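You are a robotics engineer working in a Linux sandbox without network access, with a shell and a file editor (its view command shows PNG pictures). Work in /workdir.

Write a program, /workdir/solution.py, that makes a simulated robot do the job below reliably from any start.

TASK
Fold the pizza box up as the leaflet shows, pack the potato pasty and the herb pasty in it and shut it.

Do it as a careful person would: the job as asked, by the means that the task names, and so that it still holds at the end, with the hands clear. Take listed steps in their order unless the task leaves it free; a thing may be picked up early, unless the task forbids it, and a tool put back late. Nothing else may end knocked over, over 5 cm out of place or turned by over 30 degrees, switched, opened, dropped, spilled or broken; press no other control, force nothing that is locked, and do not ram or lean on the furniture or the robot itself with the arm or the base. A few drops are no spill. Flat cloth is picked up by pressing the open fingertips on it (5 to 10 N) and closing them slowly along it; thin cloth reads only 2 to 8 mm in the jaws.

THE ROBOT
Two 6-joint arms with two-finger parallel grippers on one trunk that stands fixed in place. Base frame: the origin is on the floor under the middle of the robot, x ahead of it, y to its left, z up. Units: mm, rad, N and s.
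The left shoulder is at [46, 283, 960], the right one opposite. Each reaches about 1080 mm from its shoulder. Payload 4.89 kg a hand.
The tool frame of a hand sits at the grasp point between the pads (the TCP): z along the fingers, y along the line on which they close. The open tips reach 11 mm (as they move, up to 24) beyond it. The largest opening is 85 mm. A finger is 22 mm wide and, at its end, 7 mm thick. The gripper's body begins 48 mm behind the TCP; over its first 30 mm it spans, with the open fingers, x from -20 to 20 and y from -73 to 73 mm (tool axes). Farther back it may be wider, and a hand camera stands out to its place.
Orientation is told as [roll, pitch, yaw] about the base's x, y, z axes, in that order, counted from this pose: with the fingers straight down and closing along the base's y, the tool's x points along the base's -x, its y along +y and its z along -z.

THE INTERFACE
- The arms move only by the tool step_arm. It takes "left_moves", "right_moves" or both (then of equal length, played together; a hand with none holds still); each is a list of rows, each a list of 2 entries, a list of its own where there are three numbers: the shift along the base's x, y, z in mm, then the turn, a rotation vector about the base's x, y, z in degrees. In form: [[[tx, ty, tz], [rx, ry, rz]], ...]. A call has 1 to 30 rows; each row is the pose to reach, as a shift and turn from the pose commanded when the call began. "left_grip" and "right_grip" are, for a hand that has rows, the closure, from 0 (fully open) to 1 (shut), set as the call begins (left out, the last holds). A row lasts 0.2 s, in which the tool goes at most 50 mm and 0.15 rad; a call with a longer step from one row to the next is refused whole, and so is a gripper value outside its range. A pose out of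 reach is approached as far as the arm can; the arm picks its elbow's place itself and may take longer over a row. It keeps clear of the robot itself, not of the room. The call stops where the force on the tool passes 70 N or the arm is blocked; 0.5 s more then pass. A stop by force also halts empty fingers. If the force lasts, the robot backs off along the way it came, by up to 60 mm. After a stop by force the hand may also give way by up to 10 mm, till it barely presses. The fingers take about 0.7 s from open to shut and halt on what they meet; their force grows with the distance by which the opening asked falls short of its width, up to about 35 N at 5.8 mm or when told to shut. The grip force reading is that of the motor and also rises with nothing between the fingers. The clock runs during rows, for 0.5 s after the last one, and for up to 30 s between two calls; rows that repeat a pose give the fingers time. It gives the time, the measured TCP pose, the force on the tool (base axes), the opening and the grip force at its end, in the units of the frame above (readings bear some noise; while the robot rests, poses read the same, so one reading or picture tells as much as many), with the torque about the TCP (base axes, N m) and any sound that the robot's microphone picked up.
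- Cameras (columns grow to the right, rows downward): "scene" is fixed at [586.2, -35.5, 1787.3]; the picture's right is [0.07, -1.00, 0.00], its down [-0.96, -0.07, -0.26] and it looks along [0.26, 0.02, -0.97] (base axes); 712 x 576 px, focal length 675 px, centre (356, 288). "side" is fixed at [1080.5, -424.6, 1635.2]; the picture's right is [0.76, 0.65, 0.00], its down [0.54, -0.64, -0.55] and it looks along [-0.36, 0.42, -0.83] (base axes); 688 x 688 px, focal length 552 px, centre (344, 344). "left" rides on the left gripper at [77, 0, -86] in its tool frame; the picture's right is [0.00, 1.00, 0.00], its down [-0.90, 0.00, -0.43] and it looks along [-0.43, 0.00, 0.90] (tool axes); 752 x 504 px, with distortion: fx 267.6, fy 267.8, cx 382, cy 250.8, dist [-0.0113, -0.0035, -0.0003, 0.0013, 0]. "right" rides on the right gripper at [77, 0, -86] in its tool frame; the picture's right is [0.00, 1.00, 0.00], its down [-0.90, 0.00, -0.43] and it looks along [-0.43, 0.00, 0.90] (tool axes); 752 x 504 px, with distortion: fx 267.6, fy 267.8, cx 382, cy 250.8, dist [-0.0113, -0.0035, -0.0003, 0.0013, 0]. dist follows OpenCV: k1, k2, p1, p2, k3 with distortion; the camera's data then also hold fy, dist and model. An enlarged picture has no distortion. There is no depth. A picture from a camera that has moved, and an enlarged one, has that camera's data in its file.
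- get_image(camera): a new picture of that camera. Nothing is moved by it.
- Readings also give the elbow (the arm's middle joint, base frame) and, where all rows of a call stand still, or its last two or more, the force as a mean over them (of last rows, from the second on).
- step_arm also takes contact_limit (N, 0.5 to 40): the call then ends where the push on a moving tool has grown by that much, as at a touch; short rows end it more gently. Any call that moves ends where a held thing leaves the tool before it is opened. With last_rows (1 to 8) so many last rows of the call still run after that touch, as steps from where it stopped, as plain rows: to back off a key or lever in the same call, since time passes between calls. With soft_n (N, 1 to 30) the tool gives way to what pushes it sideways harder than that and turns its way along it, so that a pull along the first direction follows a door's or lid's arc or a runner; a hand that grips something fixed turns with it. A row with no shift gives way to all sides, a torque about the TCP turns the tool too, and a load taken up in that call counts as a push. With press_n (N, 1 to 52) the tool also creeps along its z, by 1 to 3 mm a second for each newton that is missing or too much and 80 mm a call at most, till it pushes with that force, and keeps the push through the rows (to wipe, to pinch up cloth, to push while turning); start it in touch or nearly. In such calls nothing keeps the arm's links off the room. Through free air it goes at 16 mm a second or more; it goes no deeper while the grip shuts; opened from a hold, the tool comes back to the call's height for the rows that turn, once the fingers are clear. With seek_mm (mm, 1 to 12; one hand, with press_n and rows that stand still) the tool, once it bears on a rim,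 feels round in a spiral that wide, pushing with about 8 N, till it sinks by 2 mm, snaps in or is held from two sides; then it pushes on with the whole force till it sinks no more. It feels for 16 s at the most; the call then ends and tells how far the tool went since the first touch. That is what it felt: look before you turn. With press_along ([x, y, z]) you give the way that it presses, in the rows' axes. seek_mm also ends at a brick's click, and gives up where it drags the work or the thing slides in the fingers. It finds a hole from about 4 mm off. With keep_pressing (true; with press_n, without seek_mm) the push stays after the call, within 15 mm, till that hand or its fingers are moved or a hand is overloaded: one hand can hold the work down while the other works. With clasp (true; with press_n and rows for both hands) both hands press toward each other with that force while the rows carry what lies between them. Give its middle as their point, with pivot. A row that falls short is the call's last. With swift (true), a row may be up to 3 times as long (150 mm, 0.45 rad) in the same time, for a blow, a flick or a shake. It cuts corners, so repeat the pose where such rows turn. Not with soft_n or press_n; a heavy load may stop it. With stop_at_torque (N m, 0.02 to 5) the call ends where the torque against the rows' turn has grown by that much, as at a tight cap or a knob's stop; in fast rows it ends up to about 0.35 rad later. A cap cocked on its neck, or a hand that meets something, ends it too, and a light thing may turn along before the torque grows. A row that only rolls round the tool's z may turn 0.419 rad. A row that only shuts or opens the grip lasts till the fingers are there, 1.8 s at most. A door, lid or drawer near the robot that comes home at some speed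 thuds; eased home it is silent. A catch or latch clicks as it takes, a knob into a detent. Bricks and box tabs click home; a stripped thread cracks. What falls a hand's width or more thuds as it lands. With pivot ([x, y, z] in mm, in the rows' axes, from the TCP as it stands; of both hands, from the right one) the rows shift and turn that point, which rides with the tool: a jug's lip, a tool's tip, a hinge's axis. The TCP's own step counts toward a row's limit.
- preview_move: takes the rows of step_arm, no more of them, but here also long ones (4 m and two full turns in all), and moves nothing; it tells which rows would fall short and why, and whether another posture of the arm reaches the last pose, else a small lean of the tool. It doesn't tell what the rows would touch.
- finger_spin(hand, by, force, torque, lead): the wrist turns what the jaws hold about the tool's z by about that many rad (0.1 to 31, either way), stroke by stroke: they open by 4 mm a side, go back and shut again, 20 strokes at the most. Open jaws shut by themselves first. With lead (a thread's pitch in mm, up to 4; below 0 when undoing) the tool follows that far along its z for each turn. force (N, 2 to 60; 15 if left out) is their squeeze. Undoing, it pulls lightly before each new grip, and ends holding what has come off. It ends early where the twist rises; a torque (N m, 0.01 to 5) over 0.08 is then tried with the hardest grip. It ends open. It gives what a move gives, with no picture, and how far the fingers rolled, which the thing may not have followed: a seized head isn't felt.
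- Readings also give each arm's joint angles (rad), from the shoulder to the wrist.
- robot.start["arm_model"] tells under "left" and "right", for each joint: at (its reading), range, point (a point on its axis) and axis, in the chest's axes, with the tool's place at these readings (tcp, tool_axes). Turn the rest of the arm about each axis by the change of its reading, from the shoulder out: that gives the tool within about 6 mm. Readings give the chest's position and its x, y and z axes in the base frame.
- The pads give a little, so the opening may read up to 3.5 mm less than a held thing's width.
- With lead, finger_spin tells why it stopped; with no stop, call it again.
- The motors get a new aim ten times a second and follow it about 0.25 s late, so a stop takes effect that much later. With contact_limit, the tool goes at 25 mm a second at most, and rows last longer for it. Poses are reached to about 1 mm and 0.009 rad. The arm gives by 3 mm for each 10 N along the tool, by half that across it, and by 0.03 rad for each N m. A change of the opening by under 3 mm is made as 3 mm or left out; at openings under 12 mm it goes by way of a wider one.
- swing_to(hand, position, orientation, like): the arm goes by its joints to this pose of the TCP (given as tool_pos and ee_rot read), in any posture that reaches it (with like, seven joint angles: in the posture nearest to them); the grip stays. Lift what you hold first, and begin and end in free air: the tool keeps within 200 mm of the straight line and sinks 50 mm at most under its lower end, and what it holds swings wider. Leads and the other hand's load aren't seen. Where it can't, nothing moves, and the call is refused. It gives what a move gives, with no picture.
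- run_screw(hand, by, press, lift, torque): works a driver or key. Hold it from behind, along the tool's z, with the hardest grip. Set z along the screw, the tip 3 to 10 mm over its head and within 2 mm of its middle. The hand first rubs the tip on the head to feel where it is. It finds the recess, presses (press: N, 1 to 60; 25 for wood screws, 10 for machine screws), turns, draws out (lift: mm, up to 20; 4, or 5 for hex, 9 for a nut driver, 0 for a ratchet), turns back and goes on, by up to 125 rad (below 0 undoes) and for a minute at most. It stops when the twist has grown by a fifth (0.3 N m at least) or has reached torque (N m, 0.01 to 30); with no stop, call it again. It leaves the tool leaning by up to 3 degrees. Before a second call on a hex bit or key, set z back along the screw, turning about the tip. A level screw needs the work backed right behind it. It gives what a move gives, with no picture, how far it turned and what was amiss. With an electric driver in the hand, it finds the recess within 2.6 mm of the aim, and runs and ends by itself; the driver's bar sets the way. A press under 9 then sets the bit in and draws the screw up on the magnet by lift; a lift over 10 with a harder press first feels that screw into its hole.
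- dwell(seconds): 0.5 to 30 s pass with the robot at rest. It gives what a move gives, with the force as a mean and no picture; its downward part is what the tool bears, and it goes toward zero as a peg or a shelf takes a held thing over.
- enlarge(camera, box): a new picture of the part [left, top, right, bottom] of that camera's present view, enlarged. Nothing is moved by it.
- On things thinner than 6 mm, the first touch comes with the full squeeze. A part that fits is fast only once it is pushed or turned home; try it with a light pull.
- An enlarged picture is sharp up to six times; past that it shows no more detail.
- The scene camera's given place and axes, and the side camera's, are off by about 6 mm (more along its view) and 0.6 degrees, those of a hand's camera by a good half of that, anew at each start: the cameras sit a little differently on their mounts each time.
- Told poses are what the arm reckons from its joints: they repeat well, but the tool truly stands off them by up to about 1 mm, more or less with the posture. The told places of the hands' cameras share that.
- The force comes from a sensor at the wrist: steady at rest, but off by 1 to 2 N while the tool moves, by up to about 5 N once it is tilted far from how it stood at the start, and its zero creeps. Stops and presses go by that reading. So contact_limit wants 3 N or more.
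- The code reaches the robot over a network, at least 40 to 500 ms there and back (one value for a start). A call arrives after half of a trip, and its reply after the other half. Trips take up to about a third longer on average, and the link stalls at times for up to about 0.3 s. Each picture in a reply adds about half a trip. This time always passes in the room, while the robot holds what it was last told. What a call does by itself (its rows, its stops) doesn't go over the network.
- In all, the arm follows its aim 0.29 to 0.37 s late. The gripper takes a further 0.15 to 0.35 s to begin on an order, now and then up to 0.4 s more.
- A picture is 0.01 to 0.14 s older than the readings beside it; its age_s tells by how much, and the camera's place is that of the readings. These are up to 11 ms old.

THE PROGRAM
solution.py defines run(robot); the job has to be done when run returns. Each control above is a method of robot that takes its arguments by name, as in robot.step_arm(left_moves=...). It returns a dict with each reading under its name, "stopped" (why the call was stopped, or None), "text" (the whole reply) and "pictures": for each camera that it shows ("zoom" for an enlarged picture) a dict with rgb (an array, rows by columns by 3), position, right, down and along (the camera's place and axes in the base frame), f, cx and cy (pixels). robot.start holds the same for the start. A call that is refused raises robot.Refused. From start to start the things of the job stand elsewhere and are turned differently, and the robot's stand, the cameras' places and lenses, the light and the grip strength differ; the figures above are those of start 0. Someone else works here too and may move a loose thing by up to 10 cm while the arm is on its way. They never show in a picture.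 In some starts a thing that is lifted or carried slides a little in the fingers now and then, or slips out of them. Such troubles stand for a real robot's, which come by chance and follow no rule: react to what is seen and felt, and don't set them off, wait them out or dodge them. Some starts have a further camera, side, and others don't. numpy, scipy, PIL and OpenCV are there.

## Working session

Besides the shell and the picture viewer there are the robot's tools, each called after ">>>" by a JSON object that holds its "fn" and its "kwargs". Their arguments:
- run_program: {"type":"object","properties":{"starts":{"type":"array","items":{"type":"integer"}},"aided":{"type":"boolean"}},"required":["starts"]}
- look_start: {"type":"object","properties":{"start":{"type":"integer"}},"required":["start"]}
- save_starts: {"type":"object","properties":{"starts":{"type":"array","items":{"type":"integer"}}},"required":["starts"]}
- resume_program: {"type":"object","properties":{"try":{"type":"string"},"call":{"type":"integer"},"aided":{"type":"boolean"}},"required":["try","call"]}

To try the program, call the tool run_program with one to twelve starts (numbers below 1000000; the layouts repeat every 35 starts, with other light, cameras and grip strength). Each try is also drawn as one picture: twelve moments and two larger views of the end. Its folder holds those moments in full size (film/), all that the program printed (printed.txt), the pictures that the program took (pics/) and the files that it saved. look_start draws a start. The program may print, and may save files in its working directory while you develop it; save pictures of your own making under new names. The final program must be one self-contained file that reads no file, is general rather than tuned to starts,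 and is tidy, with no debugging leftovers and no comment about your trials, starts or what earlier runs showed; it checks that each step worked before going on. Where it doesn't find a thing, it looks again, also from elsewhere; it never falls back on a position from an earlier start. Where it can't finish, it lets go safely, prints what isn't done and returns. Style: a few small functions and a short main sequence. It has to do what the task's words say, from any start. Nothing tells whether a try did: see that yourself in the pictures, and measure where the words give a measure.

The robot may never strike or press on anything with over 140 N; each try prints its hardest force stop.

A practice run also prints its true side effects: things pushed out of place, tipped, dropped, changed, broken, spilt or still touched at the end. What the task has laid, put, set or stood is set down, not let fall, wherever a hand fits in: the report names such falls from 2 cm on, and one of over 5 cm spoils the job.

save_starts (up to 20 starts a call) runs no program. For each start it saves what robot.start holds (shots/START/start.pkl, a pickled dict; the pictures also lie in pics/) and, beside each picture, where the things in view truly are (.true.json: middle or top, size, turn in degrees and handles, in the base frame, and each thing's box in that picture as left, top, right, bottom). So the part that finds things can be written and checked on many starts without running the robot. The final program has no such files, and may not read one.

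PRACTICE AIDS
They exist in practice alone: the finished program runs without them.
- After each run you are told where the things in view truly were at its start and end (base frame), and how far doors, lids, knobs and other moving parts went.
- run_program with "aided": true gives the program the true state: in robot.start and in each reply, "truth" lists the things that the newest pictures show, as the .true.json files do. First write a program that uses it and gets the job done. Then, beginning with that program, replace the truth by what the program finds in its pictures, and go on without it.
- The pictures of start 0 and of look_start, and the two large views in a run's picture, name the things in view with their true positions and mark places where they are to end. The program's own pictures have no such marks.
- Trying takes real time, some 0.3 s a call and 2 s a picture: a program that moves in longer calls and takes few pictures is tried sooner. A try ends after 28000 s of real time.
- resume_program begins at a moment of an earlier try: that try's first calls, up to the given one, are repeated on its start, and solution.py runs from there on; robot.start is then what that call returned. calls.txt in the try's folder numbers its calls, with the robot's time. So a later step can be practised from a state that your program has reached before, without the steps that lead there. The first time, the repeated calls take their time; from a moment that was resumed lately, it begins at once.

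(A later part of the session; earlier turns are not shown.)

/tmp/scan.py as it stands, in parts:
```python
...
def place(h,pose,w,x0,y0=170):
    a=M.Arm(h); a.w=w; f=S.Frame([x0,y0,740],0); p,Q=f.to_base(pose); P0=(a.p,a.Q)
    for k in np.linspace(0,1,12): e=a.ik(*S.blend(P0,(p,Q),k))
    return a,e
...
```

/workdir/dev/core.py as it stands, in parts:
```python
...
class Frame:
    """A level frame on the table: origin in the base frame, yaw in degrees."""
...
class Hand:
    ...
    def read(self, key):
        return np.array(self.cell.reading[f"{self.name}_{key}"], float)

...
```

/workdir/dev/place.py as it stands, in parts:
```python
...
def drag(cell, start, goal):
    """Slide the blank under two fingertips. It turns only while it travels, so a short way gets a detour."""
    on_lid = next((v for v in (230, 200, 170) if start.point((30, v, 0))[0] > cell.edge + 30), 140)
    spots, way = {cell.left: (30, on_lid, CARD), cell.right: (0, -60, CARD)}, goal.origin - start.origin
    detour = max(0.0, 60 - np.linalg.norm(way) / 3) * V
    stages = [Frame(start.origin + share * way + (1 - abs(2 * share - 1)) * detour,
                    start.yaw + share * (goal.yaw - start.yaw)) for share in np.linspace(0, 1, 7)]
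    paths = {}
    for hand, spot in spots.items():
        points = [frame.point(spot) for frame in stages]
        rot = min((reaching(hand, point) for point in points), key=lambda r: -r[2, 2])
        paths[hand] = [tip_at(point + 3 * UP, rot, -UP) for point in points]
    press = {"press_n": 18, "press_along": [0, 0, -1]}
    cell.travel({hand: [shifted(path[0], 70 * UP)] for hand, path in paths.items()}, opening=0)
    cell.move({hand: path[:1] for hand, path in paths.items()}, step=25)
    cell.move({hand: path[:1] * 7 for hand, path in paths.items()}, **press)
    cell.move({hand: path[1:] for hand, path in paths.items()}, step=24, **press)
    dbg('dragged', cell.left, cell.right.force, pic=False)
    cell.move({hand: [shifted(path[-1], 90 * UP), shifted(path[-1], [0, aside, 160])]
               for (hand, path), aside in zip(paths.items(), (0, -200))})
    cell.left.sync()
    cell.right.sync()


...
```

```bash
cd /workdir && python3 - <<'EOF'
p='dev/place.py'
s=open(p).read()
s=s.replace('''    """Slide the blank under two fingertips. It turns only while it travels, so a short way gets a detour."""''','''    """Slide the blank under two fingertips, by a detour: it turns only while it travels, and so it clears the board."""''')
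s=s.replace('''    detour = max(0.0, 60 - np.linalg.norm(way) / 3) * V
    stages = [Frame(start.origin + share * way + (1 - abs(2 * share - 1)) * detour,''','''    stages = [Frame(start.origin + share * way + (1 - abs(2 * share - 1)) * 60 * V,''')
open(p,'w').write(s)
EOF
cat dev/core.py
```

```text
import contextlib
import re

import cv2
import numpy as np
from scipy import ndimage, optimize
from scipy.spatial.transform import Rotation

# Gripper, in the tool frame (mm).
DOWN = np.diag([-1.0, 1.0, -1.0])
PAD_HALF_WIDTH, PAD_THICK, TIP_SHUT, FULL_OPEN = 11.0, 7.5, 24.2, 85.0
U, V, UP = np.eye(3)


class Trouble(Exception):
    """A step did not work."""


def until_done(step, *arguments, tries=3):
    """Repeat a step until it tells that it worked."""
    if not any(step(*arguments) for _ in range(tries)):
        raise Trouble(f"'{step.__name__.replace('_', ' ')}' failed {tries} times")


def cos_sin(degrees):
    return np.cos(np.radians(degrees)), np.sin(np.radians(degrees))


def turn(x=0.0, y=0.0, z=0.0):
    """Rotation matrix of a rotation vector in degrees."""
    return Rotation.from_rotvec([x, y, z], degrees=True).as_matrix()


def turn_between(a, b):
    return Rotation.from_matrix(b @ a.T).as_rotvec(degrees=True)


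def attitude(lean_u=0.0, lean_v=0.0, spin=0.0):
    """Fingers down, spun about the vertical, then the wrist leant toward +u and +v."""
    return turn(-lean_v, lean_u) @ turn(z=spin) @ DOWN


def tip_depth(opening):
    """How far the fingertips reach beyond the TCP; the fingers swing on parallel links."""
    return TIP_SHUT - 57.0 + np.sqrt(57.2 ** 2 - (opening / 2 - 5.5) ** 2)


def tip_at(point, rot, toward=(0, 0, 0), opening=0.0):
    """TCP pose that puts the tips' middle, or their outermost edge `toward` a side, at point."""
    side = np.sign(np.round(rot.T @ np.asarray(toward, float), 2))
    offset = [side[0] * PAD_HALF_WIDTH, side[1] * (opening / 2 + PAD_THICK), tip_depth(opening)]
    return np.asarray(point, float) - rot @ offset, rot


def shifted(pose, by):
    return pose[0] + by, pose[1]


def blend(a, b, share):
    return a[0] + share * (b[0] - a[0]), turn(*share * turn_between(a[1], b[1])) @ a[1]


class Frame:
    """A level frame on the table: origin in the base frame, yaw in degrees."""

    def __init__(self, origin=(0, 0, 0), yaw=0.0):
        self.origin, self.yaw, self.axes = np.array(origin, float), yaw, turn(z=yaw)

    def point(self, local):
        return self.origin + np.asarray(local, float) @ self.axes.T

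    def local(self, point):
        return (np.asarray(point, float) - self.origin) @ self.axes

    def to_base(self, pose):
        return self.point(pose[0]), self.axes @ pose[1]

    def from_base(self, pose):
        return self.local(pose[0]), self.axes.T @ pose[1]


class Cell:
    """The robot, its latest readings and the frame in which the hands are told their poses."""

    def __init__(self, robot):
        self.robot, self.reading, self.frame = robot, robot.start, Frame()
        self.left, self.right = Hand(self, "left"), Hand(self, "right")
        self.edge, self.clicks = None, 0

    def wait(self, seconds):
        self.reading = self.robot.dwell(seconds=seconds)

    def picture(self, camera):
        return balanced(self.robot.get_image(camera=camera)["pictures"][camera])

    def move(self, paths, step=48.0, degrees=8.4, opening=None, carrying=False, **options):
        """Take each hand through its poses, all in step; returns why they were stopped, or None."""
        rows = {hand: [hand.target] for hand in paths}
        for poses in zip(*paths.values()):
            legs = {hand: (rows[hand][-1], pose) for hand, pose in zip(paths, poses)}
            count = int(np.ceil(max(max(np.linalg.norm(b[0] - a[0]) / step, 1e-3,
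                                        np.linalg.norm(turn_between(a[1], b[1])) / degrees)
                                    for a, b in legs.values())))
            for hand, leg in legs.items():
                rows[hand] += [blend(*leg, (k + 1) / count) for k in range(count)]
        for first in range(1, max(map(len, rows.values())), 30):
            stopped = self.step({hand: rows[hand][first:first + 30] for hand in paths}, opening, options)
            if "left the tool" in stopped and not carrying:
                row = re.search(r"row (\d+)", stopped)
                rest = {hand: rows[hand][first + (int(row[1]) - 1 if row else 0):] for hand in paths}
                return self.move(rest, step, degrees, opening, **options)
            if stopped and ("contact_limit" in options or "left the tool" in stopped):
                return stopped
            if stopped:
                raise Trouble(f"a move was cut short: {stopped}")
            if not {"swift", "press_n"} & set(options) and any(hand.lag() > 25 for hand in paths):
                raise Trouble("a hand could not get to its place")
        return None

    def step(self, rows, opening, options):
        """One call of step_arm."""
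        order = dict(options)
        for hand, poses in rows.items():
            (start, start_rot), poses = hand.aim, [self.frame.to_base(pose) for pose in poses]
            order[hand.name + "_moves"] = [[(p - start).tolist(), turn_between(start_rot, r).tolist()] for p, r in poses]
            if opening is not None:
                order[hand.name + "_grip"] = float(np.clip(1 - opening / FULL_OPEN, 0, 1))
            hand.aim = poses[-1]
        self.reading = self.robot.step_arm(**order)
        self.clicks += str(self.reading.get("heard")).count("click")
        if self.reading["stopped"]:
            for hand in rows:
                hand.sync()
        return self.reading["stopped"] or ""

    def travel(self, paths, opening=None):
        """A quick move through free air; the hands have to arrive."""
        self.move(paths, step=70.0, degrees=16.0, opening=opening, swift=True)
        for again in (True, False):
            if any(hand.lag() > 3 for hand in paths):
                self.wait(0.5)
            astray = [hand for hand in paths if hand.lag() > 3]
            for hand in astray:
                dbg('astray', hand, {k: v for k, v in self.reading.items() if k not in self.robot.start}, pic=False)
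                hand.sync()
                if not again:
                    raise Trouble(f"the {hand.name} hand could not get to its place")
                hand.move(paths[hand][-1])


class Hand:
    def __init__(self, cell, name):
        self.cell, self.name = cell, name
        self.mount_error = np.zeros(6)
        self.sync()

    def read(self, key):
        return np.array(self.cell.reading[f"{self.name}_{key}"], float)

    def measured(self):
        return self.read("tool_pos"), Rotation.from_euler("xyz", self.read("ee_rot")).as_matrix() @ DOWN

    def sync(self):
        """Take the measured pose for the commanded one; right only in free air."""
        self.aim = self.measured()

    def lag(self):
        return np.linalg.norm(self.measured()[0] - self.aim[0])

    @property
    def pose(self):
        return self.cell.frame.from_base(self.measured())

    @property
    def target(self):
        return self.cell.frame.from_base(self.aim)

    @property
    def force(self):
        key = "mean force" if f"{self.name}_mean force" in self.cell.reading else "wrist_force"
        return self.read(key) @ self.cell.frame.axes

    def picture(self):
        return remounted(self.cell.picture(self.name), self.mount_error)

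    def reaches(self, pose):
        position, rot = self.cell.frame.to_base(pose)
        row = [(position - self.aim[0]).tolist(), turn_between(self.aim[1], rot).tolist()]
        return "short" not in self.cell.robot.preview_move(**{self.name + "_moves": [row]})["text"]

    def away(self, point):
        """Level vector from the shoulder to a point."""
        start = self.cell.robot.start
        shoulder = np.add(start["chest position"], start["arm_model"][self.name]["point"][0])
        return (point - self.cell.frame.local(shoulder)) * [1, 1, 0]

    def move(self, *poses, **options):
        return self.cell.move({self: poses}, **options)

    def travel(self, *poses, opening=None):
        self.cell.travel({self: poses}, opening)

    def shift(self, by, **options):
        return self.move(shifted(self.target, by), **options)

    def touches(self, by, limit=3.0, step=2.0):
        """Creep along `by`, no farther than to the first touch; tells whether there was one."""
        start, way = self.aim, self.cell.frame.axes @ by / np.linalg.norm(by)
        stopped = self.shift(by, contact_limit=limit, step=step)
        self.aim = shifted(start, way * ((self.aim[0] - start[0]) @ way))
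        return bool(stopped)

    def feel(self, by, what, limit=3.0, step=2.0):
        if not self.touches(by, limit, step):
            raise Trouble(f"the {self.name} hand did not find {what}")

    def hold_and_leave(self, seconds, *way_off, **options):
        """Keep still for a while, then move off; returns the force that the work had put up."""
        self.cell.wait(seconds)
        held = self.force
        dbg('held', self)
        self.move(*way_off, **options)
        self.cell.wait(0.5)
        return held - self.force

    def press(self, newtons, what):
        """Feel down for something just below the fingers, press on it and keep pressing."""
        self.feel(-16 * UP, what, limit=4, step=3)
        self.move(*[shifted(self.target, [-2, 0, 0])] * 6, press_n=newtons, press_along=[0, 0, -1],
                  keep_pressing=True)

    def pin(self, rot, u, v, newtons=40.0):
        """Hold the box down by its floor."""
        self.travel(tip_at((u, v, 110), rot), opening=0)
        self.move(tip_at((u, v, 11), rot, -UP))
        self.press(newtons, "the box's floor")

    def rise(self, by=110.0):
        """Come straight up from where the hand stands."""
        self.sync()
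        self.shift(by * UP, swift=True)
        self.sync()
```

```bash
cd /workdir && cat dev/see.py
```

```text
# The blank, in its own frame: origin under the floor's middle, u across, v toward the lid (mm).
CARD = 3.0
SIDE_U, WALL, EAR_V, END_V = 81.4, 49.2, 83.1, 86.6
WING_U, WING, LID, FLAP = 77.0, 40.0, 162.8, 41.0
HALF_OUTLINE = [(0, -190.8), (28.5, -190.8), (31, -193.8), (61, -193.8), (63.5, -190.8), (75.5, -190.8),
                (79, -143), (85, -144.5), (118, -144.5), (128.7, -124), (128.7, -85), (130.6, -85),
                (130.6, 85), (128.7, 85), (128.7, 118), (118, 139), (84, 139), (84, 143), (92.7, 148),
                (102, 157.7), (110, 170), (118, 186.5), (118, 276), (78.5, 293), (78.5, 298.5),
                (72, 300), (60, 340), (0, 340)]
OUTLINE = np.array(HALF_OUTLINE + [(-u, v) for u, v in HALF_OUTLINE[-2:0:-1]], float)
PASTY, BOARD = np.array([109.0, 52.0, 22.0]), 12.0
TABLE_HEIGHT = 740.0
TABLE_COLOUR = np.array([95.0, 125.0, 110.0])
MOUNT_DOUBT = np.array([3.5, 3.5, 3.5, 0.4, 0.4, 0.4])
MAP_STEP = 2.0
MAP_X, MAP_Y = np.arange(400, 1300, MAP_STEP), np.arange(-700, 800, MAP_STEP)


def warmth(colours):
    """Above 0 for card, wood and pastry, below 0 for the green table, about 0 for grey things."""
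    return (colours[..., 0] - colours[..., 1]) / (colours[..., 0] + colours[..., 1] + 40.0)


def is_table(colours):
    return (warmth(colours) < -0.05) & (colours[..., 1] > 0.96 * colours[..., 2])


def balanced(picture):
    """The picture, smoothed and with its colour cast taken out by way of the table's colour."""
    image = cv2.GaussianBlur(np.asarray(picture["rgb"], np.float32), (0, 0), 0.7)
    table = image[(warmth(image) < -0.06) & (image[..., 1] > 0.93 * image[..., 2])]
    if len(table) > 2000:
        gains = TABLE_COLOUR / np.median(table, 0)
        image *= gains / gains[1]
    return {**picture, "rgb": image}


def camera_axes(picture):
    return np.array([picture["right"], picture["down"], picture["along"]], float).T


def remounted(picture, error):
    """The picture with its camera shifted (mm) and turned (degrees) along the camera's own axes."""
    axes = camera_axes(picture)
    right, down, along = (axes @ turn(*error[3:])).T
    return {**picture, "position": picture["position"] + axes @ error[:3],
            "right": right, "down": down, "along": along}


def project(picture, points):
    x, y, depth = np.moveaxis((points - np.array(picture["position"])) @ camera_axes(picture), -1, 0)
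    x, y = x / np.maximum(depth, 1.0), y / np.maximum(depth, 1.0)
    if picture.get("dist") is not None:
        k1, k2, p1, p2, k3 = picture["dist"]
        r2 = np.minimum(x * x + y * y, 4.0)
        gain = 1 + k1 * r2 + k2 * r2 ** 2 + k3 * r2 ** 3
        x, y = (x * gain + 2 * p1 * x * y + p2 * (r2 + 2 * x * x),
                y * gain + p1 * (r2 + 2 * y * y) + 2 * p2 * x * y)
    return picture["cx"] + picture["f"] * x - 0.5, picture["cy"] + picture.get("fy", picture["f"]) * y - 0.5


def colours_at(picture, points):
    """The picture's colours at a 2-D array of points in space; black outside the picture."""
    columns, rows = project(picture, points)
    return cv2.remap(picture["rgb"], columns.astype(np.float32), rows.astype(np.float32), cv2.INTER_LINEAR)


def top_view(picture, height):
    return colours_at(picture, np.stack(np.broadcast_arrays(MAP_X[:, None], MAP_Y, height), -1))


def outline_samples(outline, spacing=5.0):
    """Points along an outline that runs anticlockwise, with their outward normals."""
    points, normals = [], []
    for a, b in zip(outline, np.roll(outline, -1, 0)):
        length = np.linalg.norm(b - a)
        for along in np.arange(3.0, length - 2.0, spacing):
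            points.append([*(a + (b - a) * along / length), 0.0])
            normals.append([(b - a)[1] / length, (a - b)[0] / length, 0.0])
    return np.array(points), np.array(normals)


def search_blank(picture):
    """Rough pose of the flat blank: card inside its outline and table around it."""
    view = top_view(picture, TABLE_HEIGHT)[::2, ::2]
    table, card = (np.pad(m.astype(np.float32), 100) for m in (is_table(view), warmth(view) > 0.05))
    best = (-np.inf, None)
    for yaw in range(-180, 180, 4):
        inside = np.zeros((201, 201), np.float32)
        corners = OUTLINE @ turn(z=yaw)[:2, :2].T / (2 * MAP_STEP) + 100
        cv2.fillPoly(inside, [np.round(corners[:, ::-1]).astype(np.int32)], 1)
        rim = cv2.dilate(inside, np.ones((9, 9))) - inside
        score = (cv2.matchTemplate(table, rim / rim.sum() - 3 * inside / inside.sum(), cv2.TM_CCORR)
                 + cv2.matchTemplate(card, 0.5 * inside / inside.sum(), cv2.TM_CCORR))
        row, column = np.unravel_index(score.argmax(), score.shape)
        if score[row, column] > best[0]:
            best = score[row, column], Frame((MAP_X[2 * row], MAP_Y[2 * column], TABLE_HEIGHT), yaw)
    return best[1]


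def edge_equations(picture, frame, outline, thickness, reach):
    """How far the card's edges lie off the outline, and how pose and camera errors would explain it."""
    points, normals = outline_samples(outline)
    spots, ways = frame.point(points), normals @ frame.axes.T
    spots[:, 2] += thickness * (np.sum(ways * (picture["position"] - spots), 1) < 0)
    colours = colours_at(picture, spots[:, None] + np.linspace(-reach, reach, 49)[:, None] * ways[:, None])
    red = colours[..., 0] - colours[..., 1]
    halfway = (red[:, :4].mean(1) + red[:, -4:].mean(1)) / 2
    offsets = ((red > halfway[:, None]).mean(1) * 2 - 1) * reach
    usable = (warmth(colours[:, :4]).min(1) > 0.04) & is_table(colours[:, -4:]).all(1)
    rays, axes = spots - picture["position"], camera_axes(picture)
    across = ways - UP * (np.sum(ways * rays, 1) / rays[:, 2])[:, None]
    terms = np.c_[ways[:, :2], np.radians(np.cross(spots - frame.origin, ways)[:, 2]),
                  -across @ axes, -np.radians(np.cross(rays, across) @ axes)]
    return np.c_[terms, offsets][usable]


def fit_outline(pictures, frame, outline=OUTLINE, thickness=CARD, doubt=MOUNT_DOUBT):
    """Refine a pose and the camera's mount on the card's edges; also returns the length that agrees."""
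    error = np.zeros(6)
    for reach in (18.0, 10.0, 6.0, 5.0):
        rows = np.vstack([edge_equations(remounted(picture, error), frame, outline, thickness, reach)
                          for picture in pictures])
        step, weights = np.zeros(9), np.ones(len(rows))
        prior = np.diag(np.r_[0.02, 0.02, 0.05, 1.5 / doubt])
        for _ in range(8):
            system = np.vstack([rows * weights[:, None], np.c_[prior, -prior @ np.r_[0, 0, 0, error]]])
            step = np.linalg.lstsq(system[:, :9], system[:, 9], rcond=None)[0]
            misses = rows[:, :9] @ step - rows[:, 9]
            weights = 1 / np.hypot(1, misses * 6 / reach)
        frame, error = Frame(frame.origin + [*step[:2], 0], frame.yaw + step[2]), error + step[3:]
    return frame, error, 5.0 * np.sum(np.abs(misses) < 2.0) / len(pictures)


def table_edge(picture):
    """x of the table's near edge, or None."""
    view = top_view(picture, TABLE_HEIGHT)
    table = ndimage.binary_opening(is_table(view), iterations=3)
    first = table.argmax(0)
    starts = MAP_X[first[(first > 4) & (view[first - 4, np.arange(len(first))].sum(1) > 0)]]
    agreed = starts[np.sum(np.abs(starts[:, None] - starts) <= MAP_STEP, 1) > 40]
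    return np.mean(agreed[agreed < agreed.min() + 12]) - MAP_STEP / 2 if len(agreed) else None


def yellowness(colours):
    """High for pastry, lower for wood and card; everything else counts as card."""
    return np.maximum(np.log((colours[..., 1] + 25) / (colours[..., 2] + 25)) * (warmth(colours) > 0.04), 0.36)


def level_grid(half, step):
    return np.stack(np.broadcast_arrays(*np.ix_(*[np.arange(-n, n + 1, step) for n in half]), 0.0), -1)


def measure_pasty(picture, rough):
    """Middle and turn of the yellow patch at a place, if it has a pasty's size; else None."""
    grid = level_grid((84, 54), 1.0)
    yellow = ndimage.gaussian_filter(yellowness(colours_at(picture, rough.point(grid))), 1.5)
    radius = np.linalg.norm(grid / (PASTY / 2), axis=-1)
    inside, around = np.median(yellow[radius < 0.8]), np.quantile(yellow[np.abs(radius - 1.45) < 0.15], 0.6)
    patches = ndimage.binary_fill_holes(yellow > around + min(0.5 * (inside - around), 0.07))
    patches = ndimage.label(ndimage.binary_opening(patches, np.ones((3, 3)), iterations=7))[0]
    if inside < max(0.485, around + 0.05) or not patches[84, 54]:
        return None
    points = grid[patches == patches[84, 54]]
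    spread, axes = np.linalg.eigh(np.cov(points[:, :2].T))
    width, length = 4 * np.sqrt(spread)
    if not (100 < length < 130 and 44 < width < 72):
        return None
    return Frame(rough.point(points.mean(0)), rough.yaw + np.degrees(np.arctan(axes[1, 1] / axes[0, 1])))


def find_pasties(picture, height):
    """The pasties in a picture: ovals of a deeper yellow than all around them."""
    yellow = np.minimum(yellowness(top_view(picture, height)), 0.6).astype(np.float32)
    yaws, scores = np.arange(-90, 90, 10), []
    for yaw in yaws:
        local = level_grid((70, 70), MAP_STEP) @ turn(z=yaw)
        inside, outer = (np.linalg.norm(local / (PASTY / 2 + more), axis=-1) < 1 for more in (0, 12))
        rim = outer & ~inside
        scores.append(cv2.filter2D(yellow, -1, inside / inside.sum() - rim / rim.sum()))
    best, found = np.max(scores, 0), []
    for row, column in np.argwhere((best == ndimage.maximum_filter(best, 21)) & (best > 0.04)):
        yaw = yaws[np.argmax([score[row, column] for score in scores])]
        pasty = measure_pasty(picture, Frame((MAP_X[row], MAP_Y[column], height), yaw))
        if pasty and all(np.linalg.norm(other.local(pasty.origin)) > 30 for other in found):
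            found.append(pasty)
    return found
```

```bash
cd /workdir && cat dev/fold.py dev/lid.py
```

```text
CREASE_TIME = 4.0
STRIP, FRONT, CLAMP_U, TABS = 6.6, 104.2, -12.0, 2


def on_panel(hinge, outward, angle, radius):
    """Point on the outer face of a panel that is raised by `angle` from lying flat along `outward`."""
    c, s = cos_sin(angle)
    return hinge + radius * (c * outward + s * UP) + CARD / 2 * (s * outward - c * UP)


def prise_up(hand, hinge, outward, length, rot):
    """Press the fingertips against a flat panel's edge, carry it up by friction and let it go."""
    def at(point):
        return tip_at(point, rot, -outward)

    start = on_panel(hinge, outward, 0, length + 7)
    for squeeze in (6, 7, 5, 8, 6, 9):
        hand.travel(at(start + 60 * UP), opening=0)
        hand.move(at(start + 5 * UP))
        free = hand.force
        hand.feel(-12 * UP, "the table", step=1.5)
        if not hand.touches(-16 * outward, limit=4, step=1.5):
            hand.shift(28 * outward)
            continue
        error = hand.target[0] - at(on_panel(hinge, outward, 0, length))[0] - 2 * UP
        hand.shift(-squeeze * outward - 2 * UP, step=1.5)
        dbg('squeezed', hand, error, pic=False)
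        angles = np.linspace(0, 1, 15)[1:] ** 1.5 * 38
        hand.move(*[at(on_panel(hinge, outward, a, length - squeeze) + error) for a in angles])
        carried = (hand.force - free) @ outward > 2.5
        dbg('prised', hand, carried)
        hand.shift(28 * outward)
        if carried:
            return
    raise Trouble("a panel would not come up from the table")


def fold_panel(hand, hinge, outward, length, angle):
    """Fold a flat panel well past upright, as it springs back by nearly half; tells whether it was felt."""
    sideways, below = abs(outward[0]), 10.0
    spin, first = -90 * outward[1], 0 if outward[0] < 0 else 13
    rot = attitude(spin=spin)
    if first:
        prise_up(hand, hinge, outward, length, rot)
    else:
        hand.travel(tip_at(on_panel(hinge, outward, 0, length + 10) + 90 * UP, rot, -outward), opening=0)
    path = [on_panel(hinge, outward, first, length + 8)]
    path += [on_panel(hinge, outward, a, length - np.interp(a, [40, 80], [5, 0])) for a in np.linspace(first, 90, 12)]
    poses = [tip_at(np.maximum(p - below * UP, [-np.inf, -np.inf, 2 if first else -below]), rot, -outward) for p in path]
    hand.move(poses[0])
    hand.move(*poses[1:], step=8)
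    over = [tip_at(on_panel(hinge, outward, a, length - below) + sideways * (a - 90) * 0.6 * V,
                   attitude(0, sideways * (a - 90) * 0.3, spin), -outward)
            for a in np.linspace(min(98, angle - 10), angle, 7)]
    hand.move(*over)
    spring = hand.hold_and_leave(CREASE_TIME, *over[::-2], *[shifted(over[0], 12 * outward + up * UP) for up in (30, 70)])
    c, s = cos_sin(angle)
    dbg('PANEL', hand, round(spring @ (s * outward - c * UP), 1))
    return spring @ (s * outward - c * UP) > 0.8


def fold_ear(hand, side, end, rot):
    """Sweep an ear round its upright hinge until it nearly lies along the side wall; tells whether it was felt."""
    def at(angle, radius, height=18.0):
        c, s = cos_sin(angle)
        along, behind = np.array([-side * s, end * c, 0]), np.array([side * c, end * s, 0])
        reach = np.abs(behind @ rot[:, :2]) @ [PAD_HALF_WIDTH, PAD_THICK] + CARD / 2
        return tip_at(np.array([side * SIDE_U, end * EAR_V, height]) + radius * along + reach * behind, rot)

    hand.travel(at(-24, 40, 85), opening=0)
    sweep = [at(a, 38) for a in np.linspace(-10, 165, 13)]
    hand.move(at(-24, 40), *sweep, step=20)
    spring = hand.hold_and_leave(CREASE_TIME, *sweep[:5:-2], at(80, 38, 85), step=30)
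    dbg('EAR', hand, spring, round(-side * spring[0], 2))
    return -side * spring[0] > 0.25


def hold_by_ears(hand):
    """Press both back ears onto the floor: that stands the side walls upright and pins the box."""
    rot, spot = attitude(spin=-90), np.array([0, EAR_V - 1, 0])
    hand.travel(tip_at(spot + 110 * UP, rot, opening=85), opening=85)
    hand.move(tip_at(spot + 54 * UP, rot, opening=85), step=15)
    dbg('on ears', hand)
    hand.move(*[tip_at(spot + 42 * UP, rot, opening=58)] * 3, opening=58)
    dbg('ears down', hand)
    hand.move(*[hand.target] * 6, press_n=14, press_along=[0, 0, -1], keep_pressing=True)
    dbg('ears pressed', hand)


def lift_from_below(hand, end, edge_u, radius, angle, rot):
    """Raise the front (end -1) or the lid (end 1) with a slanting finger under its overhanging edge."""
    hinge, outward = np.array([edge_u, end * END_V, CARD / 2]), end * V

    def at(angle):
        contact = on_panel(hinge, outward, angle, radius) + cos_sin(angle)[1] * PAD_THICK * outward
        return tip_at(contact + np.interp(angle, [5, 25], [17, 27]) * rot[:, 2], rot, U)

    below = shifted(at(0), -4 * UP)
    hand.travel(shifted(below, [-20, 0, 80]), opening=0)
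    hand.move(shifted(below, -22 * U))
    hand.move(below, step=12)
    hand.move(*map(at, np.linspace(0, angle, 16)))


def raise_front(hand):
    lift_from_below(hand, -1, -77, 85, 88, attitude(-55))
    spring = hand.hold_and_leave(1, shifted(hand.target, [0, -75, -10]), shifted(hand.target, [-30, -85, 50]), step=20)
    dbg('FRONT', hand, spring)
    return spring @ -V > 0.6


def on_inner_wall(angle, radius, front=90.0):
    """Point and normal on the inner wall, rolled by `angle` over the top of the raised front wall."""
    def along(degrees):
        return turn(-degrees) @ -V

    crease = np.array([0, -END_V, CARD / 2]) + WALL * along(front) + STRIP * along(front + min(0.75 * angle, 95))
    normal = along(front + angle - 90)
    return crease + radius * along(front + angle) + CARD / 2 * normal, normal


def push_inner_wall(hand):
    """Stand the front wall up and push the inner wall over the ears with the shut fingers."""
    rot, hinge = attitude(0, -8), np.array([0, -END_V, CARD / 2])

    def over(angle):
        point, normal = on_inner_wall(angle, np.interp(angle, [0, 80, 84, 150], [37, 35, 20, 21]) + 5 * (angle > 82))
        return tip_at(point, rot, -normal)

    up = [tip_at(on_panel(hinge, -V, a, FRONT) - np.interp(a, [40, 90], [7, 11]) * UP, rot, V)
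          for a in np.linspace(25, 90, 9)]
    hand.travel(shifted(up[0], 80 * UP), opening=0)
    hand.move(up[0])
    hand.move(*up[1:], step=15)
    dbg('front up', hand)
    hand.move(*map(over, (10, 20, 26, 30, 33, 36, 39, 42)))
    dbg('push', hand)
    hand.move(*map(over, range(45, 81, 4)))
    dbg('push', hand)
    hand.move(*map(over, range(86, 151, 8)), step=8)
    dbg('push', hand)
    hand.cell.wait(CREASE_TIME)
    hand.move(*map(over, (120, 90, 60)), shifted(over(60), [0, -30, 50]), step=15)
    dbg('pushed', hand)


def clamp_front(hand):
    """Squeeze front and inner wall together between the jaws."""
    def lead(point, lean, gap):
        rot = turn(lean) @ attitude(-15)
        return point + CLAMP_U * U - rot @ [0, gap / 2, tip_depth(gap) + 2], rot

    path = [lead(on_inner_wall(angle, 30, front)[0], lean, 48)
            for front, angle, lean in ((46, 66, 56), (54, 78, 54), (66, 84, 50), (78, 90, 44), (90, 98, 38))]
    hand.travel(shifted(path[0], [0, -35, 45]), opening=48)
    hand.move(path[0], step=20)
    hand.move(*path[1:], step=8)
    dbg('lead', hand, hand.cell.left.force)
    for angle, lean in ((115, 31), (132, 24), (148, 16), (160, 8), (170, 2)):
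        point = on_inner_wall(angle, 30)[0]
        gap = (point[1] + END_V + CARD / 2) / cos_sin(lean)[0]
        hand.move(lead(point, lean, gap), step=15, opening=gap)
    hand.move(*[tip_at((CLAMP_U, 3.3 - END_V, 19), attitude(-15))] * 3, opening=0)
    dbg('shut', hand, hand.read('grasp_force'))


def seat_tabs(left, right):
    """Press the top of the clamped wall down until the tabs click into the slots."""
    rot, spot = attitude(16, 20, -90), np.array([56, 3 - END_V, WALL + 6])
    left.rise(40)
    left.travel(tip_at(spot + [0, 40, 60], rot), opening=0)
    left.move(tip_at(spot + 8 * UP, rot))
    left.feel(-14 * UP, "the front wall's top", limit=4, step=3)
    left.move(*[left.target] * 6, press_n=52, press_along=[0, 0, -1], keep_pressing=True)
    for opening in (16, 0, 20, 0, 18, 0, 23):
        right.move(*[right.target] * 4, opening=opening)
        dbg('eased', right, left.force, right.cell.clicks)
        if right.cell.clicks >= TABS:
            break
    right.move(*[right.target] * 2, opening=50)
    right.sync()
    right.shift([-25, 0, 90])
    left.rise(60)
    dbg('front done', right)


def fold_walls(cell):
    left, right = cell.left, cell.right
    left.travel(tip_at((-100, 150, 150), attitude()))
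    right.pin(attitude(0, -30, 90), 0, -15)
    until_done(fold_panel, left, np.array([-SIDE_U, 0, CARD / 2]), -U, WALL, 140)
    left.travel(tip_at((0, 90, 120), attitude()))
    until_done(fold_panel, left, np.array([SIDE_U, 0, CARD / 2]), U, WALL, 140)
    for side in (1, -1):
        until_done(fold_ear, left, side, 1, attitude())
    left.travel(tip_at((0, 180, 150), attitude(0, 28)))
    right.rise()
    right.travel(tip_at((0, -200, 150), attitude(-5, -15)))
    left.pin(attitude(0, 30, 0), 0, 22)
    for side in (1, -1):
        until_done(fold_ear, right, side, -1, attitude(-5, -15))


def lock_front(left, right):
    """Roll the inner wall over the front ears and seat its tabs; tells whether they clicked."""
    left.rise()
    hold_by_ears(left)
    push_inner_wall(right)
    clamp_front(right)
    seat_tabs(left, right)
    return left.cell.clicks >= TABS


def fold_front(cell):
    until_done(raise_front, cell.right)
    cell.clicks = 0
    until_done(lock_front, cell.left, cell.right)



STRADDLE, PUSH_AT, WINGS_CLEAR = 50.0, 116.0, 59.0


def raised(pose, back, lid=0.0):
    """Where a pose on the flat lid gets to when the back wall's and the lid's creases are folded."""
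    for v, angle in ((END_V + WALL, lid), (END_V, back)):
        hinge = np.array([0, v, CARD / 2])
        pose = hinge + turn(angle) @ (pose[0] - hinge), turn(angle) @ pose[1]
    return pose


def slide_tray(cell, by):
    """Draw the box along the table under the right hand's fingertips, which then keep holding it."""
    hand = cell.right
    hand.pin(attitude(0, -20), 0, 10, 22)
    hand.move(shifted(hand.target, by), step=15, press_n=22, press_along=[0, 0, -1])
    hand.move(*[hand.target] * 5, press_n=45, press_along=[0, 0, -1], keep_pressing=True)
    cell.frame = Frame(cell.frame.point(0.9 * np.array(by)), cell.frame.yaw)
    dbg('slid', hand)


def locate(cell, outline, height, spot, least):
    """Correct the box's frame by one of its outlines, seen from the left hand."""
    frame, hand = cell.frame, cell.left
    for aside in (0, 40, -40):
        hand.travel((np.add(spot, [aside, 0, abs(aside)]), attitude()), opening=0)
        found, _, length = fit_outline([hand.picture()], Frame(frame.origin + height * UP, frame.yaw), outline,
                                       doubt=MOUNT_DOUBT / 20)
        dbg_blank(cell, found, _, length, None)
        if length > least:
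            cell.frame = Frame(found.origin - height * UP, found.yaw)
            return
    raise Trouble("the box is not where it was left")


def lift_lid(hand):
    lift_from_below(hand, 1, -116, 112, 92, attitude(-30))
    spring = hand.hold_and_leave(1, shifted(hand.target, [0, 95, -25]), shifted(hand.target, [-30, 95, -25]), step=20)
    dbg('BACK', hand, spring, cam='side')
    hand.travel(tip_at((-150, 300, 170), attitude()))
    return np.linalg.norm(spring) > 0.6


def raise_back(cell):
    """Fold the back wall up, with the lid on it."""
    left, right = cell.left, cell.right
    left.travel(tip_at((-100, 200, 170), attitude()))
    slide_tray(cell, [0, -80, 0])
    until_done(lift_lid, left)
    right.rise()


def fold_lid(cell):
    """Fold the flap so far that it stays square, the wings less: their spring will hold the lid shut."""
    left, right = cell.left, cell.right
    rot = attitude(0, -35, 90)
    descent = [tip_at(raised(((0, 196, 11), rot), back)[0], rot, -UP) for back in np.linspace(64, 0, 9)]
    right.travel(shifted(descent[0], -30 * V), opening=0)
    right.move(*descent, step=12)
    right.press(40, "the lid")
    dbg('lid pinned', right, cam='side')
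    locate(cell, OUTLINE[OUTLINE[:, 1] > 140], 0, (20, 300, 170), 150)
    until_done(fold_panel, left, np.array([-WING_U, 215, CARD / 2]), -U, WING, 102)
    left.travel(tip_at((0, 300, 120), attitude()))
    until_done(fold_panel, left, np.array([WING_U, 215, CARD / 2]), U, WING, 102)
    left.travel(tip_at((30, 330, 110), attitude()))
    until_done(fold_panel, left, np.array([0, END_V + WALL + LID, CARD / 2]), V, FLAP, 170)
    left.travel(tip_at((0, 380, 120), attitude(0, 20, -90)))
    right.rise()
    dbg('lid folded', right, cam='side')


def on_lid(ajar, u, along, depth):
    """Point `along` the lid from its hinge and `depth` below it, with the back wall upright."""
    return np.array([u, END_V, CARD / 2 + WALL]) + turn(-ajar) @ [0, -along, -depth]


def straddling(point, rot):
    """TCP pose that puts the leading corner of the nearer of two parted fingers at a point."""
    return point - rot @ [-PAD_HALF_WIDTH, -STRADDLE / 2, tip_depth(STRADDLE)], rot


def over_lid(ajar, u):
    """One finger on top of the lid at u, the other lower down, beside the far wing."""
    return straddling(on_lid(ajar, u, PUSH_AT, -CARD / 2), attitude(8, -6, -118))


def beside_wing(ajar, u):
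    return tip_at(on_lid(ajar, u, PUSH_AT + 4, 25), attitude(-12, -22), U)


def swing_lid(cell):
    """Bring the lid over the box, until its wings are just above the side walls."""
    left, right = cell.left, cell.right
    rot, end = attitude(0, 20, -90), np.array([63, END_V + WALL + LID, 0])
    steady = tip_at((0, -81.5, WALL + 14), attitude(0, -22, 90), V)
    path = [straddling(raised((end, rot), back)[0] + 18 * rot[:, 2], rot) for back in np.linspace(12, 68, 9)]
    path += [straddling(raised((end - 18 * V, rot), back)[0], rot) for back in (75, 82, 90)]
    for share in np.linspace(0, 1, 6)[1:]:
        path.append(straddling(on_lid(90 - share * (90 - WINGS_CLEAR), 63, LID - 18 - share * (LID - 18 - PUSH_AT), -CARD / 2),
                               blend(path[0], over_lid(0, 0), share)[1]))
    right.travel(shifted(steady, 70 * UP), opening=0)
    right.move(steady)
    right.press(20, "the front wall's top")
    left.travel(shifted(path[0], [0, 40, 130]), shifted(path[0], 30 * V), opening=STRADDLE)
    left.move(*path)
    dbg('swung', left, right.force, cam='side')
    right.rise(30)


def press_lid_down(hand):
    """Press the lid onto the walls, let it go and feel whether it stays there."""
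    flush = tip_at((0, -58, WALL + 1.5), attitude(), -UP)
    hand.travel(shifted(hand.target, 60 * UP), shifted(flush, 60 * UP))
    hand.move(shifted(flush, 16 * UP), step=15)
    hand.move(flush, flush, flush, step=3)
    dbg('pressed', hand, cam='side')
    hand.move(*[shifted(flush, 30 * UP)] * 5)
    hand.feel(-36 * UP, "the lid")
    gap = hand.target[0][2] - flush[0][2]
    dbg('LID', hand, round(gap, 1), pic=False)
    hand.rise(60)
    return gap < 8


def shut_lid(cell):
    """Push both wings in, guide them between the side walls and press the lid down."""
    left, right = cell.left, cell.right
    swing_lid(cell)
    right.travel(shifted(beside_wing(WINGS_CLEAR, -125), -80 * V), beside_wing(WINGS_CLEAR, -112))
    dbg('beside', right, left.force, cam='side')
    cell.move({left: [over_lid(WINGS_CLEAR, 58), over_lid(WINGS_CLEAR, 29)],
               right: [beside_wing(WINGS_CLEAR, -100), beside_wing(WINGS_CLEAR, -73.5)]}, step=6)
    dbg('wings in', left, left.force, right.force, cam='side')
    arc = np.linspace(WINGS_CLEAR, 33, 11)[1:]
    cell.move({left: [over_lid(a, 29) for a in arc], right: [beside_wing(a, -73.5) for a in arc]})
    dbg('lowered', left, left.force, right.force, cam='side')
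    cell.move({left: [over_lid(33, 55)], right: [beside_wing(33, -98)]}, step=8)
    dbg('wings free', left, left.force, right.force, cam='side')
    left.move(*[over_lid(a, 55) for a in np.linspace(33, 2, 11)[1:]])
    dbg('down', left, cam='side')
    left.rise(60)
    left.travel(tip_at((50, 250, 200), attitude(0, 0, -90)))
    until_done(press_lid_down, right)


def push_onto_table(cell):
    """Slide the box off the table's edge."""
    hand = cell.right
    start = tip_at((-SIDE_U - 12, 12, 14), attitude(-12), U)
    hand.travel(shifted(start, [-10, 0, 100]))
    hand.move(start)
    hand.move(shifted(start, 65 * U), shifted(start, 55 * U), step=10)
    hand.rise()
    dbg('pushed', hand, cam='side')
```

```bash
cd /workdir && cat dev/pack.py dev/main.py dev/dbg.py dev/full.py
```

```text
GRIP, WIDE, LET_GO = 50.0, 76.0, 59.0
PLACES, BACK_PLACE = (12.0, -14.0), 50.0
CARRY_LOW, CARRY_HIGH = 42.0, 66.0
ASIDE = (-40, -380, 260), attitude()


def pasties_in(cell, picture, ground=BOARD):
    """The pasties in a picture, in the box's frame."""
    found = find_pasties(picture, TABLE_HEIGHT + ground + PASTY[2] / 2)
    dbg_pasties(cell, found)
    return [Frame(cell.frame.local(pasty.origin), (pasty.yaw - cell.frame.yaw + 90) % 180 - 90) for pasty in found]


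def in_box(pasty):
    return np.abs(pasty.origin[:2]).max() < SIDE_U + 10


def astride(spot, height, rot, opening=GRIP):
    """TCP pose with the fingertips on both sides of a spot, their lowest corner at a height."""
    sag = np.abs(rot[2, :2]) @ [PAD_HALF_WIDTH, opening / 2 + PAD_THICK]
    return tip_at((spot[0], spot[1], height + sag), rot, opening=opening)


def outstretched(hand, point, lean, spin):
    away = hand.away(point)
    return turn(z=np.degrees(np.arctan2(away[1], away[0]))) @ attitude(-lean, 0, spin)


def go_over(hand, spot):
    """Go to where the hand's camera looks nearly straight down on a spot, however far off."""
    point = np.array([spot[0], spot[1], 170.0])
    away = hand.away(point)
    reach = np.linalg.norm(away)
    place = point - max(0.0, 1 - 990 / reach) * away
    hand.travel(*[(place, outstretched(hand, point, min(lean_to_reach(reach), 36), spin)) for spin in (-20, -90)],
                opening=WIDE)


def search_pasty(cell):
    """The nearest pasty outside the box, by the scene camera or else by the right hand's."""
    hand = cell.right
    hand.travel(shifted(hand.target, (170 - hand.target[0][2]) * UP), ASIDE, opening=WIDE)
    for spot in (None, (120, -400), (250, -250), (120, -160), (150, -580), (-80, -220), (350, -450)):
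        if spot:
            go_over(hand, spot)
        found = [p for p in pasties_in(cell, hand.picture() if spot else cell.picture("scene")) if not in_box(p)]
        if found:
            return min(found, key=lambda p: np.linalg.norm(hand.away(p.origin)))
    raise Trouble("a pasty was not found")


def grasp_attitude(hand, pasty):
    """The most upright attitude, closing across the pasty, in which the hand reaches it; or None."""
    away = hand.away(pasty.origin)
    spot = pasty.origin + 8 * away / np.linalg.norm(away)
    yaws = sorted((yaw for yaw in pasty.yaw + np.array([-180, 0, 180]) if abs(yaw) < 115), key=abs)
    rots = (turn(z=yaw) @ attitude(-lean) for lean in (0, 12, 24) for yaw in yaws)
    return next((rot for rot in rots if hand.reaches(astride(spot, 100, rot))), None)


def look_closely(hand, pasty):
    """Come down over a pasty, look by look; returns it (None if it is gone) and the attitude to take it in."""
    boxed = in_box(pasty)
    for height in (100, 60, 60, 60):
        rot = grasp_attitude(hand, pasty)
        if rot is None:
            go_over(hand, pasty.origin)
        else:
            hand.travel(astride(pasty.origin, height + 20 * boxed, rot), opening=WIDE)
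        seen = [p for p in pasties_in(hand.cell, hand.picture(), CARD if boxed else BOARD) if in_box(p) == boxed]
        before, pasty = pasty, min(seen, key=lambda p: np.linalg.norm(pasty.local(p.origin)), default=None)
        if pasty is None:
            break
        turned = (pasty.yaw - before.yaw + 90) % 180 - 90
        if height < 100 and np.linalg.norm(before.local(pasty.origin)[:2]) < 7 and abs(turned) < 6:
            return pasty, None if rot is None else turn(z=turned) @ rot
    return None, None


def draw_nearer(hand, pasty):
    """Hook a pasty that is too far off to be taken and draw it along the board."""
    away = hand.away(pasty.origin)
    across, by = pasty.axes[:, 1] * np.sign(pasty.axes[:, 1] @ away), np.clip(np.linalg.norm(away) - 880, 30, 75)
    behind = pasty.origin + (PASTY[1] / 2 + 27) * across
    poses = (astride(behind, BOARD + 3, outstretched(hand, behind, lean, -160), 0) for lean in (30, 40, 50, 58))
    start = next((pose for pose in poses if hand.reaches(shifted(pose, 4 * across + 35 * UP))), None)
    if start is None:
        raise Trouble("a pasty is out of reach")
    end = shifted(start, -(by + 20) * across)
    hand.travel(shifted(start, 110 * UP - 60 * across), shifted(start, 35 * UP), opening=0)
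    hand.move(start, end, step=10)
    dbg('drawn', hand)
    hand.move(shifted(end, 10 * across), shifted(end, 100 * UP))
    go_over(hand, pasty.origin - by * across)
    return Frame(pasty.origin - by * across, pasty.yaw)


def grip_softly(hand):
    """Close a little further each time, until the jaws just hold; soft food takes a dent from a hard grip."""
    hand.move(*[hand.target] * 3, opening=PASTY[1] + 4)
    dbg('probed', hand, hand.read('grasp_force'), pic=False)
    if hand.read("grasp_force") > 3:
        return False
    opening = PASTY[1] - 1
    while opening > PASTY[1] - 10:
        hand.move(*[hand.target] * 3, opening=opening)
        dbg('gripped', hand, round(opening, 1), hand.read('grasp_force'), pic=False)
        if hand.read("grasp_force") > 3:
            return True
        opening = min(opening - 0.5, hand.read("gripper_width") - 1.7)
        hand.move(*[hand.target] * 2, opening=opening + 6)
    return False


def take(hand, pasty, rot):
    """Grip a pasty softly, just above whatever it lies on, and lift it a little."""
    wide, highest = (LET_GO + 2, CARD + 5) if in_box(pasty) else (WIDE, BOARD + 5)

    def at(height, opening=wide):
        return astride(pasty.origin, height, rot, opening)

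    hand.move(at(58), at(40), opening=wide)
    hand.feel(-46 * UP, "what the pasty lies on", step=3)
    ground = hand.target[0][2] - at(0)[0][2]
    dbg('felt', hand, round(ground, 1), pic=False)
    if ground < highest:
        hand.move(at(ground + 2, GRIP))
        if grip_softly(hand) and not hand.move(at(ground + 6, GRIP), at(CARRY_LOW, GRIP), step=12, carrying=True):
            return True
        hand.move(*[hand.target] * 2, opening=wide)
    hand.move(at(100))
    return False


def offset_in_hand(hand):
    """How far along u the held pasty sits off the middle of the jaws."""
    frame, (place, rot) = hand.cell.frame, hand.pose
    middle = place + tip_depth(GRIP) * rot[:, 2] + (PASTY[2] / 2 - 3) * UP
    held = measure_pasty(hand.picture(), Frame(frame.point(middle), frame.yaw))
    dbg_pasties(hand.cell, [held] if held else [])
    if held is None or abs(held.yaw - frame.yaw) > 10:
        return 0.0
    return np.clip(frame.local(held.origin)[0] - middle[0], -30, 30)


def put(hand, v):
    """Carry the pasty low to the box and set it down on the floor, unless it slips out on the way."""
    (u_from, v_from, _), grasp = hand.target
    rot = attitude(-np.degrees(np.arcsin(abs(grasp[2, 0]))))
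    path = [shifted(hand.target, min(0, -175 - v_from) * V), astride((0, -175), CARRY_LOW, rot),
            astride((0, -155), CARRY_HIGH, rot)]
    if max(abs(u_from), abs(v_from)) < 150:
        path = [shifted(hand.target, (CARRY_HIGH - CARRY_LOW) * UP)]
    lost = hand.move(*path, astride((0, -40), CARRY_HIGH, rot), step=30, carrying=True)
    if not lost:
        spot = (-offset_in_hand(hand), v)
        lost = hand.move(astride(spot, CARRY_HIGH, rot), astride(spot, 14, rot), step=15, carrying=True)
    if not lost:
        hand.shift(-13 * UP, contact_limit=3, step=2, carrying=True)
    dbg('set', hand, lost, hand.target[0], hand.read('grasp_force'), pic=False)
    hand.move(*[shifted(hand.target, UP)] * 3, opening=LET_GO)
    hand.rise(90)


def look_into_box(hand):
    """The pasties that lie in the box, the foremost first."""
    hand.travel(shifted(hand.target, (150 - hand.target[0][2]) * UP), ((20, 0, 150), attitude()), opening=85)
    return sorted(filter(in_box, pasties_in(hand.cell, hand.picture(), CARD)), key=lambda p: p.origin[1])


def pack_pasty(cell, number):
    """Bring one more pasty to its place on the box's floor; returns where it is seen to lie."""
    hand, v, pasty = cell.right, PLACES[number], None
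    for _ in range(8):
        pasty, rot = look_closely(hand, pasty or search_pasty(cell))
        if pasty and rot is None:
            pasty = draw_nearer(hand, pasty)
        elif pasty and take(hand, pasty, rot):
            put(hand, v)
            packed = look_into_box(hand)
            pasty = packed[0] if len(packed) > number else None
            if pasty and np.all(np.abs([pasty.origin[0], pasty.origin[1] - v, pasty.yaw]) < [17, 14, 20]):
                return pasty
    raise Trouble("a pasty could not be packed")


def push_back(hand, pasty):
    """Push the first pasty to the back of the box, to make room for the second."""
    start, end = (tip_at((pasty.origin[0], v - PASTY[1] / 2, CARD + 3), attitude(), V)
                  for v in (pasty.origin[1] - 14, BACK_PLACE))
    hand.travel(shifted(start, 70 * UP), opening=0)
    hand.move(shifted(start, 25 * UP))
    hand.move(start, end, shifted(end, -6 * V), step=10)
    hand.rise()


def pack(cell):
    """The right hand packs both pasties while the left one steadies the box by a side wall."""
    left = cell.left
    steady = tip_at((SIDE_U, 66, WALL + 14), attitude(12, 30, -135))
    cell.right.travel(shifted(cell.right.target, [0, -80, 30]), ASIDE)
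    left.travel(shifted(left.target, 90 * UP), shifted(steady, [0, 0, 130]), opening=0)
    left.move(steady)
    left.press(12, "the side wall's top")
    dbg('steady', left, cam='side')
    push_back(cell.right, pack_pasty(cell, 0))
    pack_pasty(cell, 1)
    left.rise(150)


def let_go(cell):
    """Set down a pasty that is still held, and take both hands clear."""
    for hand in (cell.right, cell.left):
        hand.sync()
        if hand.read("grasp_force") > 2 and hand.read("gripper_width") > PASTY[1] - 10:
            hand.touches(-80 * UP, step=3)
        if hand.read("gripper_width") > 5:
            hand.move(*[hand.target] * 3, opening=min(FULL_OPEN, hand.read("gripper_width") + 10))
        hand.rise(100)
    park(cell)


def run(robot):
    cell = Cell(robot)
    to_do = [place_blank, fold_walls, fold_front, raise_back, fold_lid, pack, shut_lid, push_onto_table, park]
    try:
        while to_do:
            to_do[0](cell)
            to_do.pop(0)
        print("The box is folded, packed and shut.")
    except (Trouble, robot.Refused) as trouble:
        dbg_trace(trouble)
        print(f"Stopped, as {trouble}. Not done:", ", ".join(step.__name__.replace("_", " ") for step in to_do))
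        with contextlib.suppress(Trouble, robot.Refused):
            let_go(cell)

np.set_printoptions(precision=1,suppress=True,linewidth=200)
TRUTH={}; PREC=0; LAST={}
def note(r):
    for t in r.get('truth',[]) or []: TRUTH[t['name']]=t
    return {t['name'] for t in r.get('truth',[]) or []}
SH={'left side':'Ls','right side':'Rs','left front ear':'Lfe','right front ear':'Rfe','left back ear':'Lbe','right back ear':'Rbe','front wall':'F','wall top':'T','inner wall':'I','back wall':'B','lid':'lid','left lid wing':'Lw','right lid wing':'Rw','lid flap':'flap'}
def dbg(tag,hand,*more,cam=None,pic=True):
    c=hand.cell
    if cam not in c.robot.start['pictures']: cam=cam and 'scene'
    seen=note(c.robot.get_image(camera=cam or hand.name)) if pic else set()
    b=TRUTH.get('pizza box'); s=''
    if b and 'pizza box' in seen:
        s=f"box {((np.array(b['centre'])-c.frame.origin)@c.frame.axes).round().astype(int)} {b['yaw']:.0f}"+(f" tilt{b['tilt']}" if b['tilt'] else '')
    for k,v in SH.items():
        if 'pizza box '+k in seen and abs(TRUTH['pizza box '+k]['now']-LAST.get(k,0))>1.2:
            LAST[k]=TRUTH['pizza box '+k]['now']; s+=f" {v}={LAST[k]:.{PREC}f}"
    snd=[l for l in c.reading['text'].split('\n') if 'sound' in l or 'heard' in l]
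    print(f"{c.reading['t']:.0f}s {tag}: e={hand.pose[0]-hand.target[0]} F={hand.force} w={hand.read('gripper_width')} {s}",*more)
def true_frame(cell):
    note(cell.robot.get_image(camera='scene'))
    b=TRUTH['pizza box']; a=[TRUTH[k]['axis'] for k in ('pizza box back wall','pizza box lid') if k in TRUTH][0]
    return Frame([b['centre'][0],b['centre'][1],740],(np.degrees(np.arctan2(a[1],a[0]))+b['yaw'])/2)
def dbg_blank(cell,blank,error,length,edge):
    b=TRUTH.get('pizza box')
    print(f"{cell.reading['t']:.0f}s blank",blank.origin,f"{blank.yaw:.1f}",'mount',error,'len',length,'edge',edge and round(edge,1),'true',b and (b['centre'],b['yaw']))

def watch(robot):
    """record truth from every picture"""
    class W:
        def __getattr__(s,k): return getattr(robot,k)
        def step_arm(s,**k):
            r=robot.step_arm(**k)
            x=[f"{k}={v}" for k,v in r.items() if not k.startswith(('left','right','chest','stopped')) and k not in('stopped','text','t','truth','pictures')]
            h=r['text'].split('\n')[0]
            if r.get('heard') or (r['stopped'] and 'as much as was asked' not in r['stopped']): print(f"  {r['t']:.0f}s EXTRA",r.get('heard'),r['stopped'])
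            return r
        def get_image(s,**k):
            r=robot.get_image(**k); note(r); return r
    note(robot.start)
    return W()

def dbg_trace(e):
    import traceback
    print('EXC',repr(e)[:300],[f"{f.name}:{f.lineno}" for f in traceback.extract_tb(e.__traceback__)][1:])
def run(robot):
    try: main(robot)
    except Exception as e: dbg_trace(e)

def zoom(cell,cam,point,half=45):
    p=cell.robot.get_image(camera=cam)['pictures'][cam]; c,r=project(p,cell.frame.point(point))
    h,w=p['rgb'].shape[:2]; c=int(np.clip(c,half*1.5,w-half*1.5)); r=int(np.clip(r,half,h-half))
    cell.robot.enlarge(camera=cam,box=[c-int(half*1.5),r-half,c+int(half*1.5),r+half])
def dbg_pasties(cell,found):
    s=''
    for f in found:
        c=[TRUTH[n] for n in('potato pasty','herb pasty') if n in TRUTH]
        t=min(c,key=lambda t:np.linalg.norm(f.origin-t['centre'])) if c else None
        s+=f" {cell.frame.local(f.origin)[:2].astype(int)} {f.yaw:.0f}"+(f" ({t['name'][0]} err {(f.local(t['centre'])).round().astype(int)} {(f.yaw-t['yaw']+90)%180-90:.0f})" if t else '')
    print(f"{cell.reading['t']:.0f}s see",s)
def mock_run(robot):
    global locate, pack_pasty, until_done
    locate=lambda cell,o,h,spot,l: cell.left.travel((np.array(spot,float),attitude()))
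    pack_pasty=lambda *a:Frame((0,12,14))
    until_done=lambda f,*a:f(*a)
    cell=Cell(robot); cell.frame=true_frame(cell)
    for f in (fold_walls, fold_front, raise_back, fold_lid, pack, shut_lid, push_onto_table, park): f(cell)
def main(robot):
    real_run(watch(robot))
```

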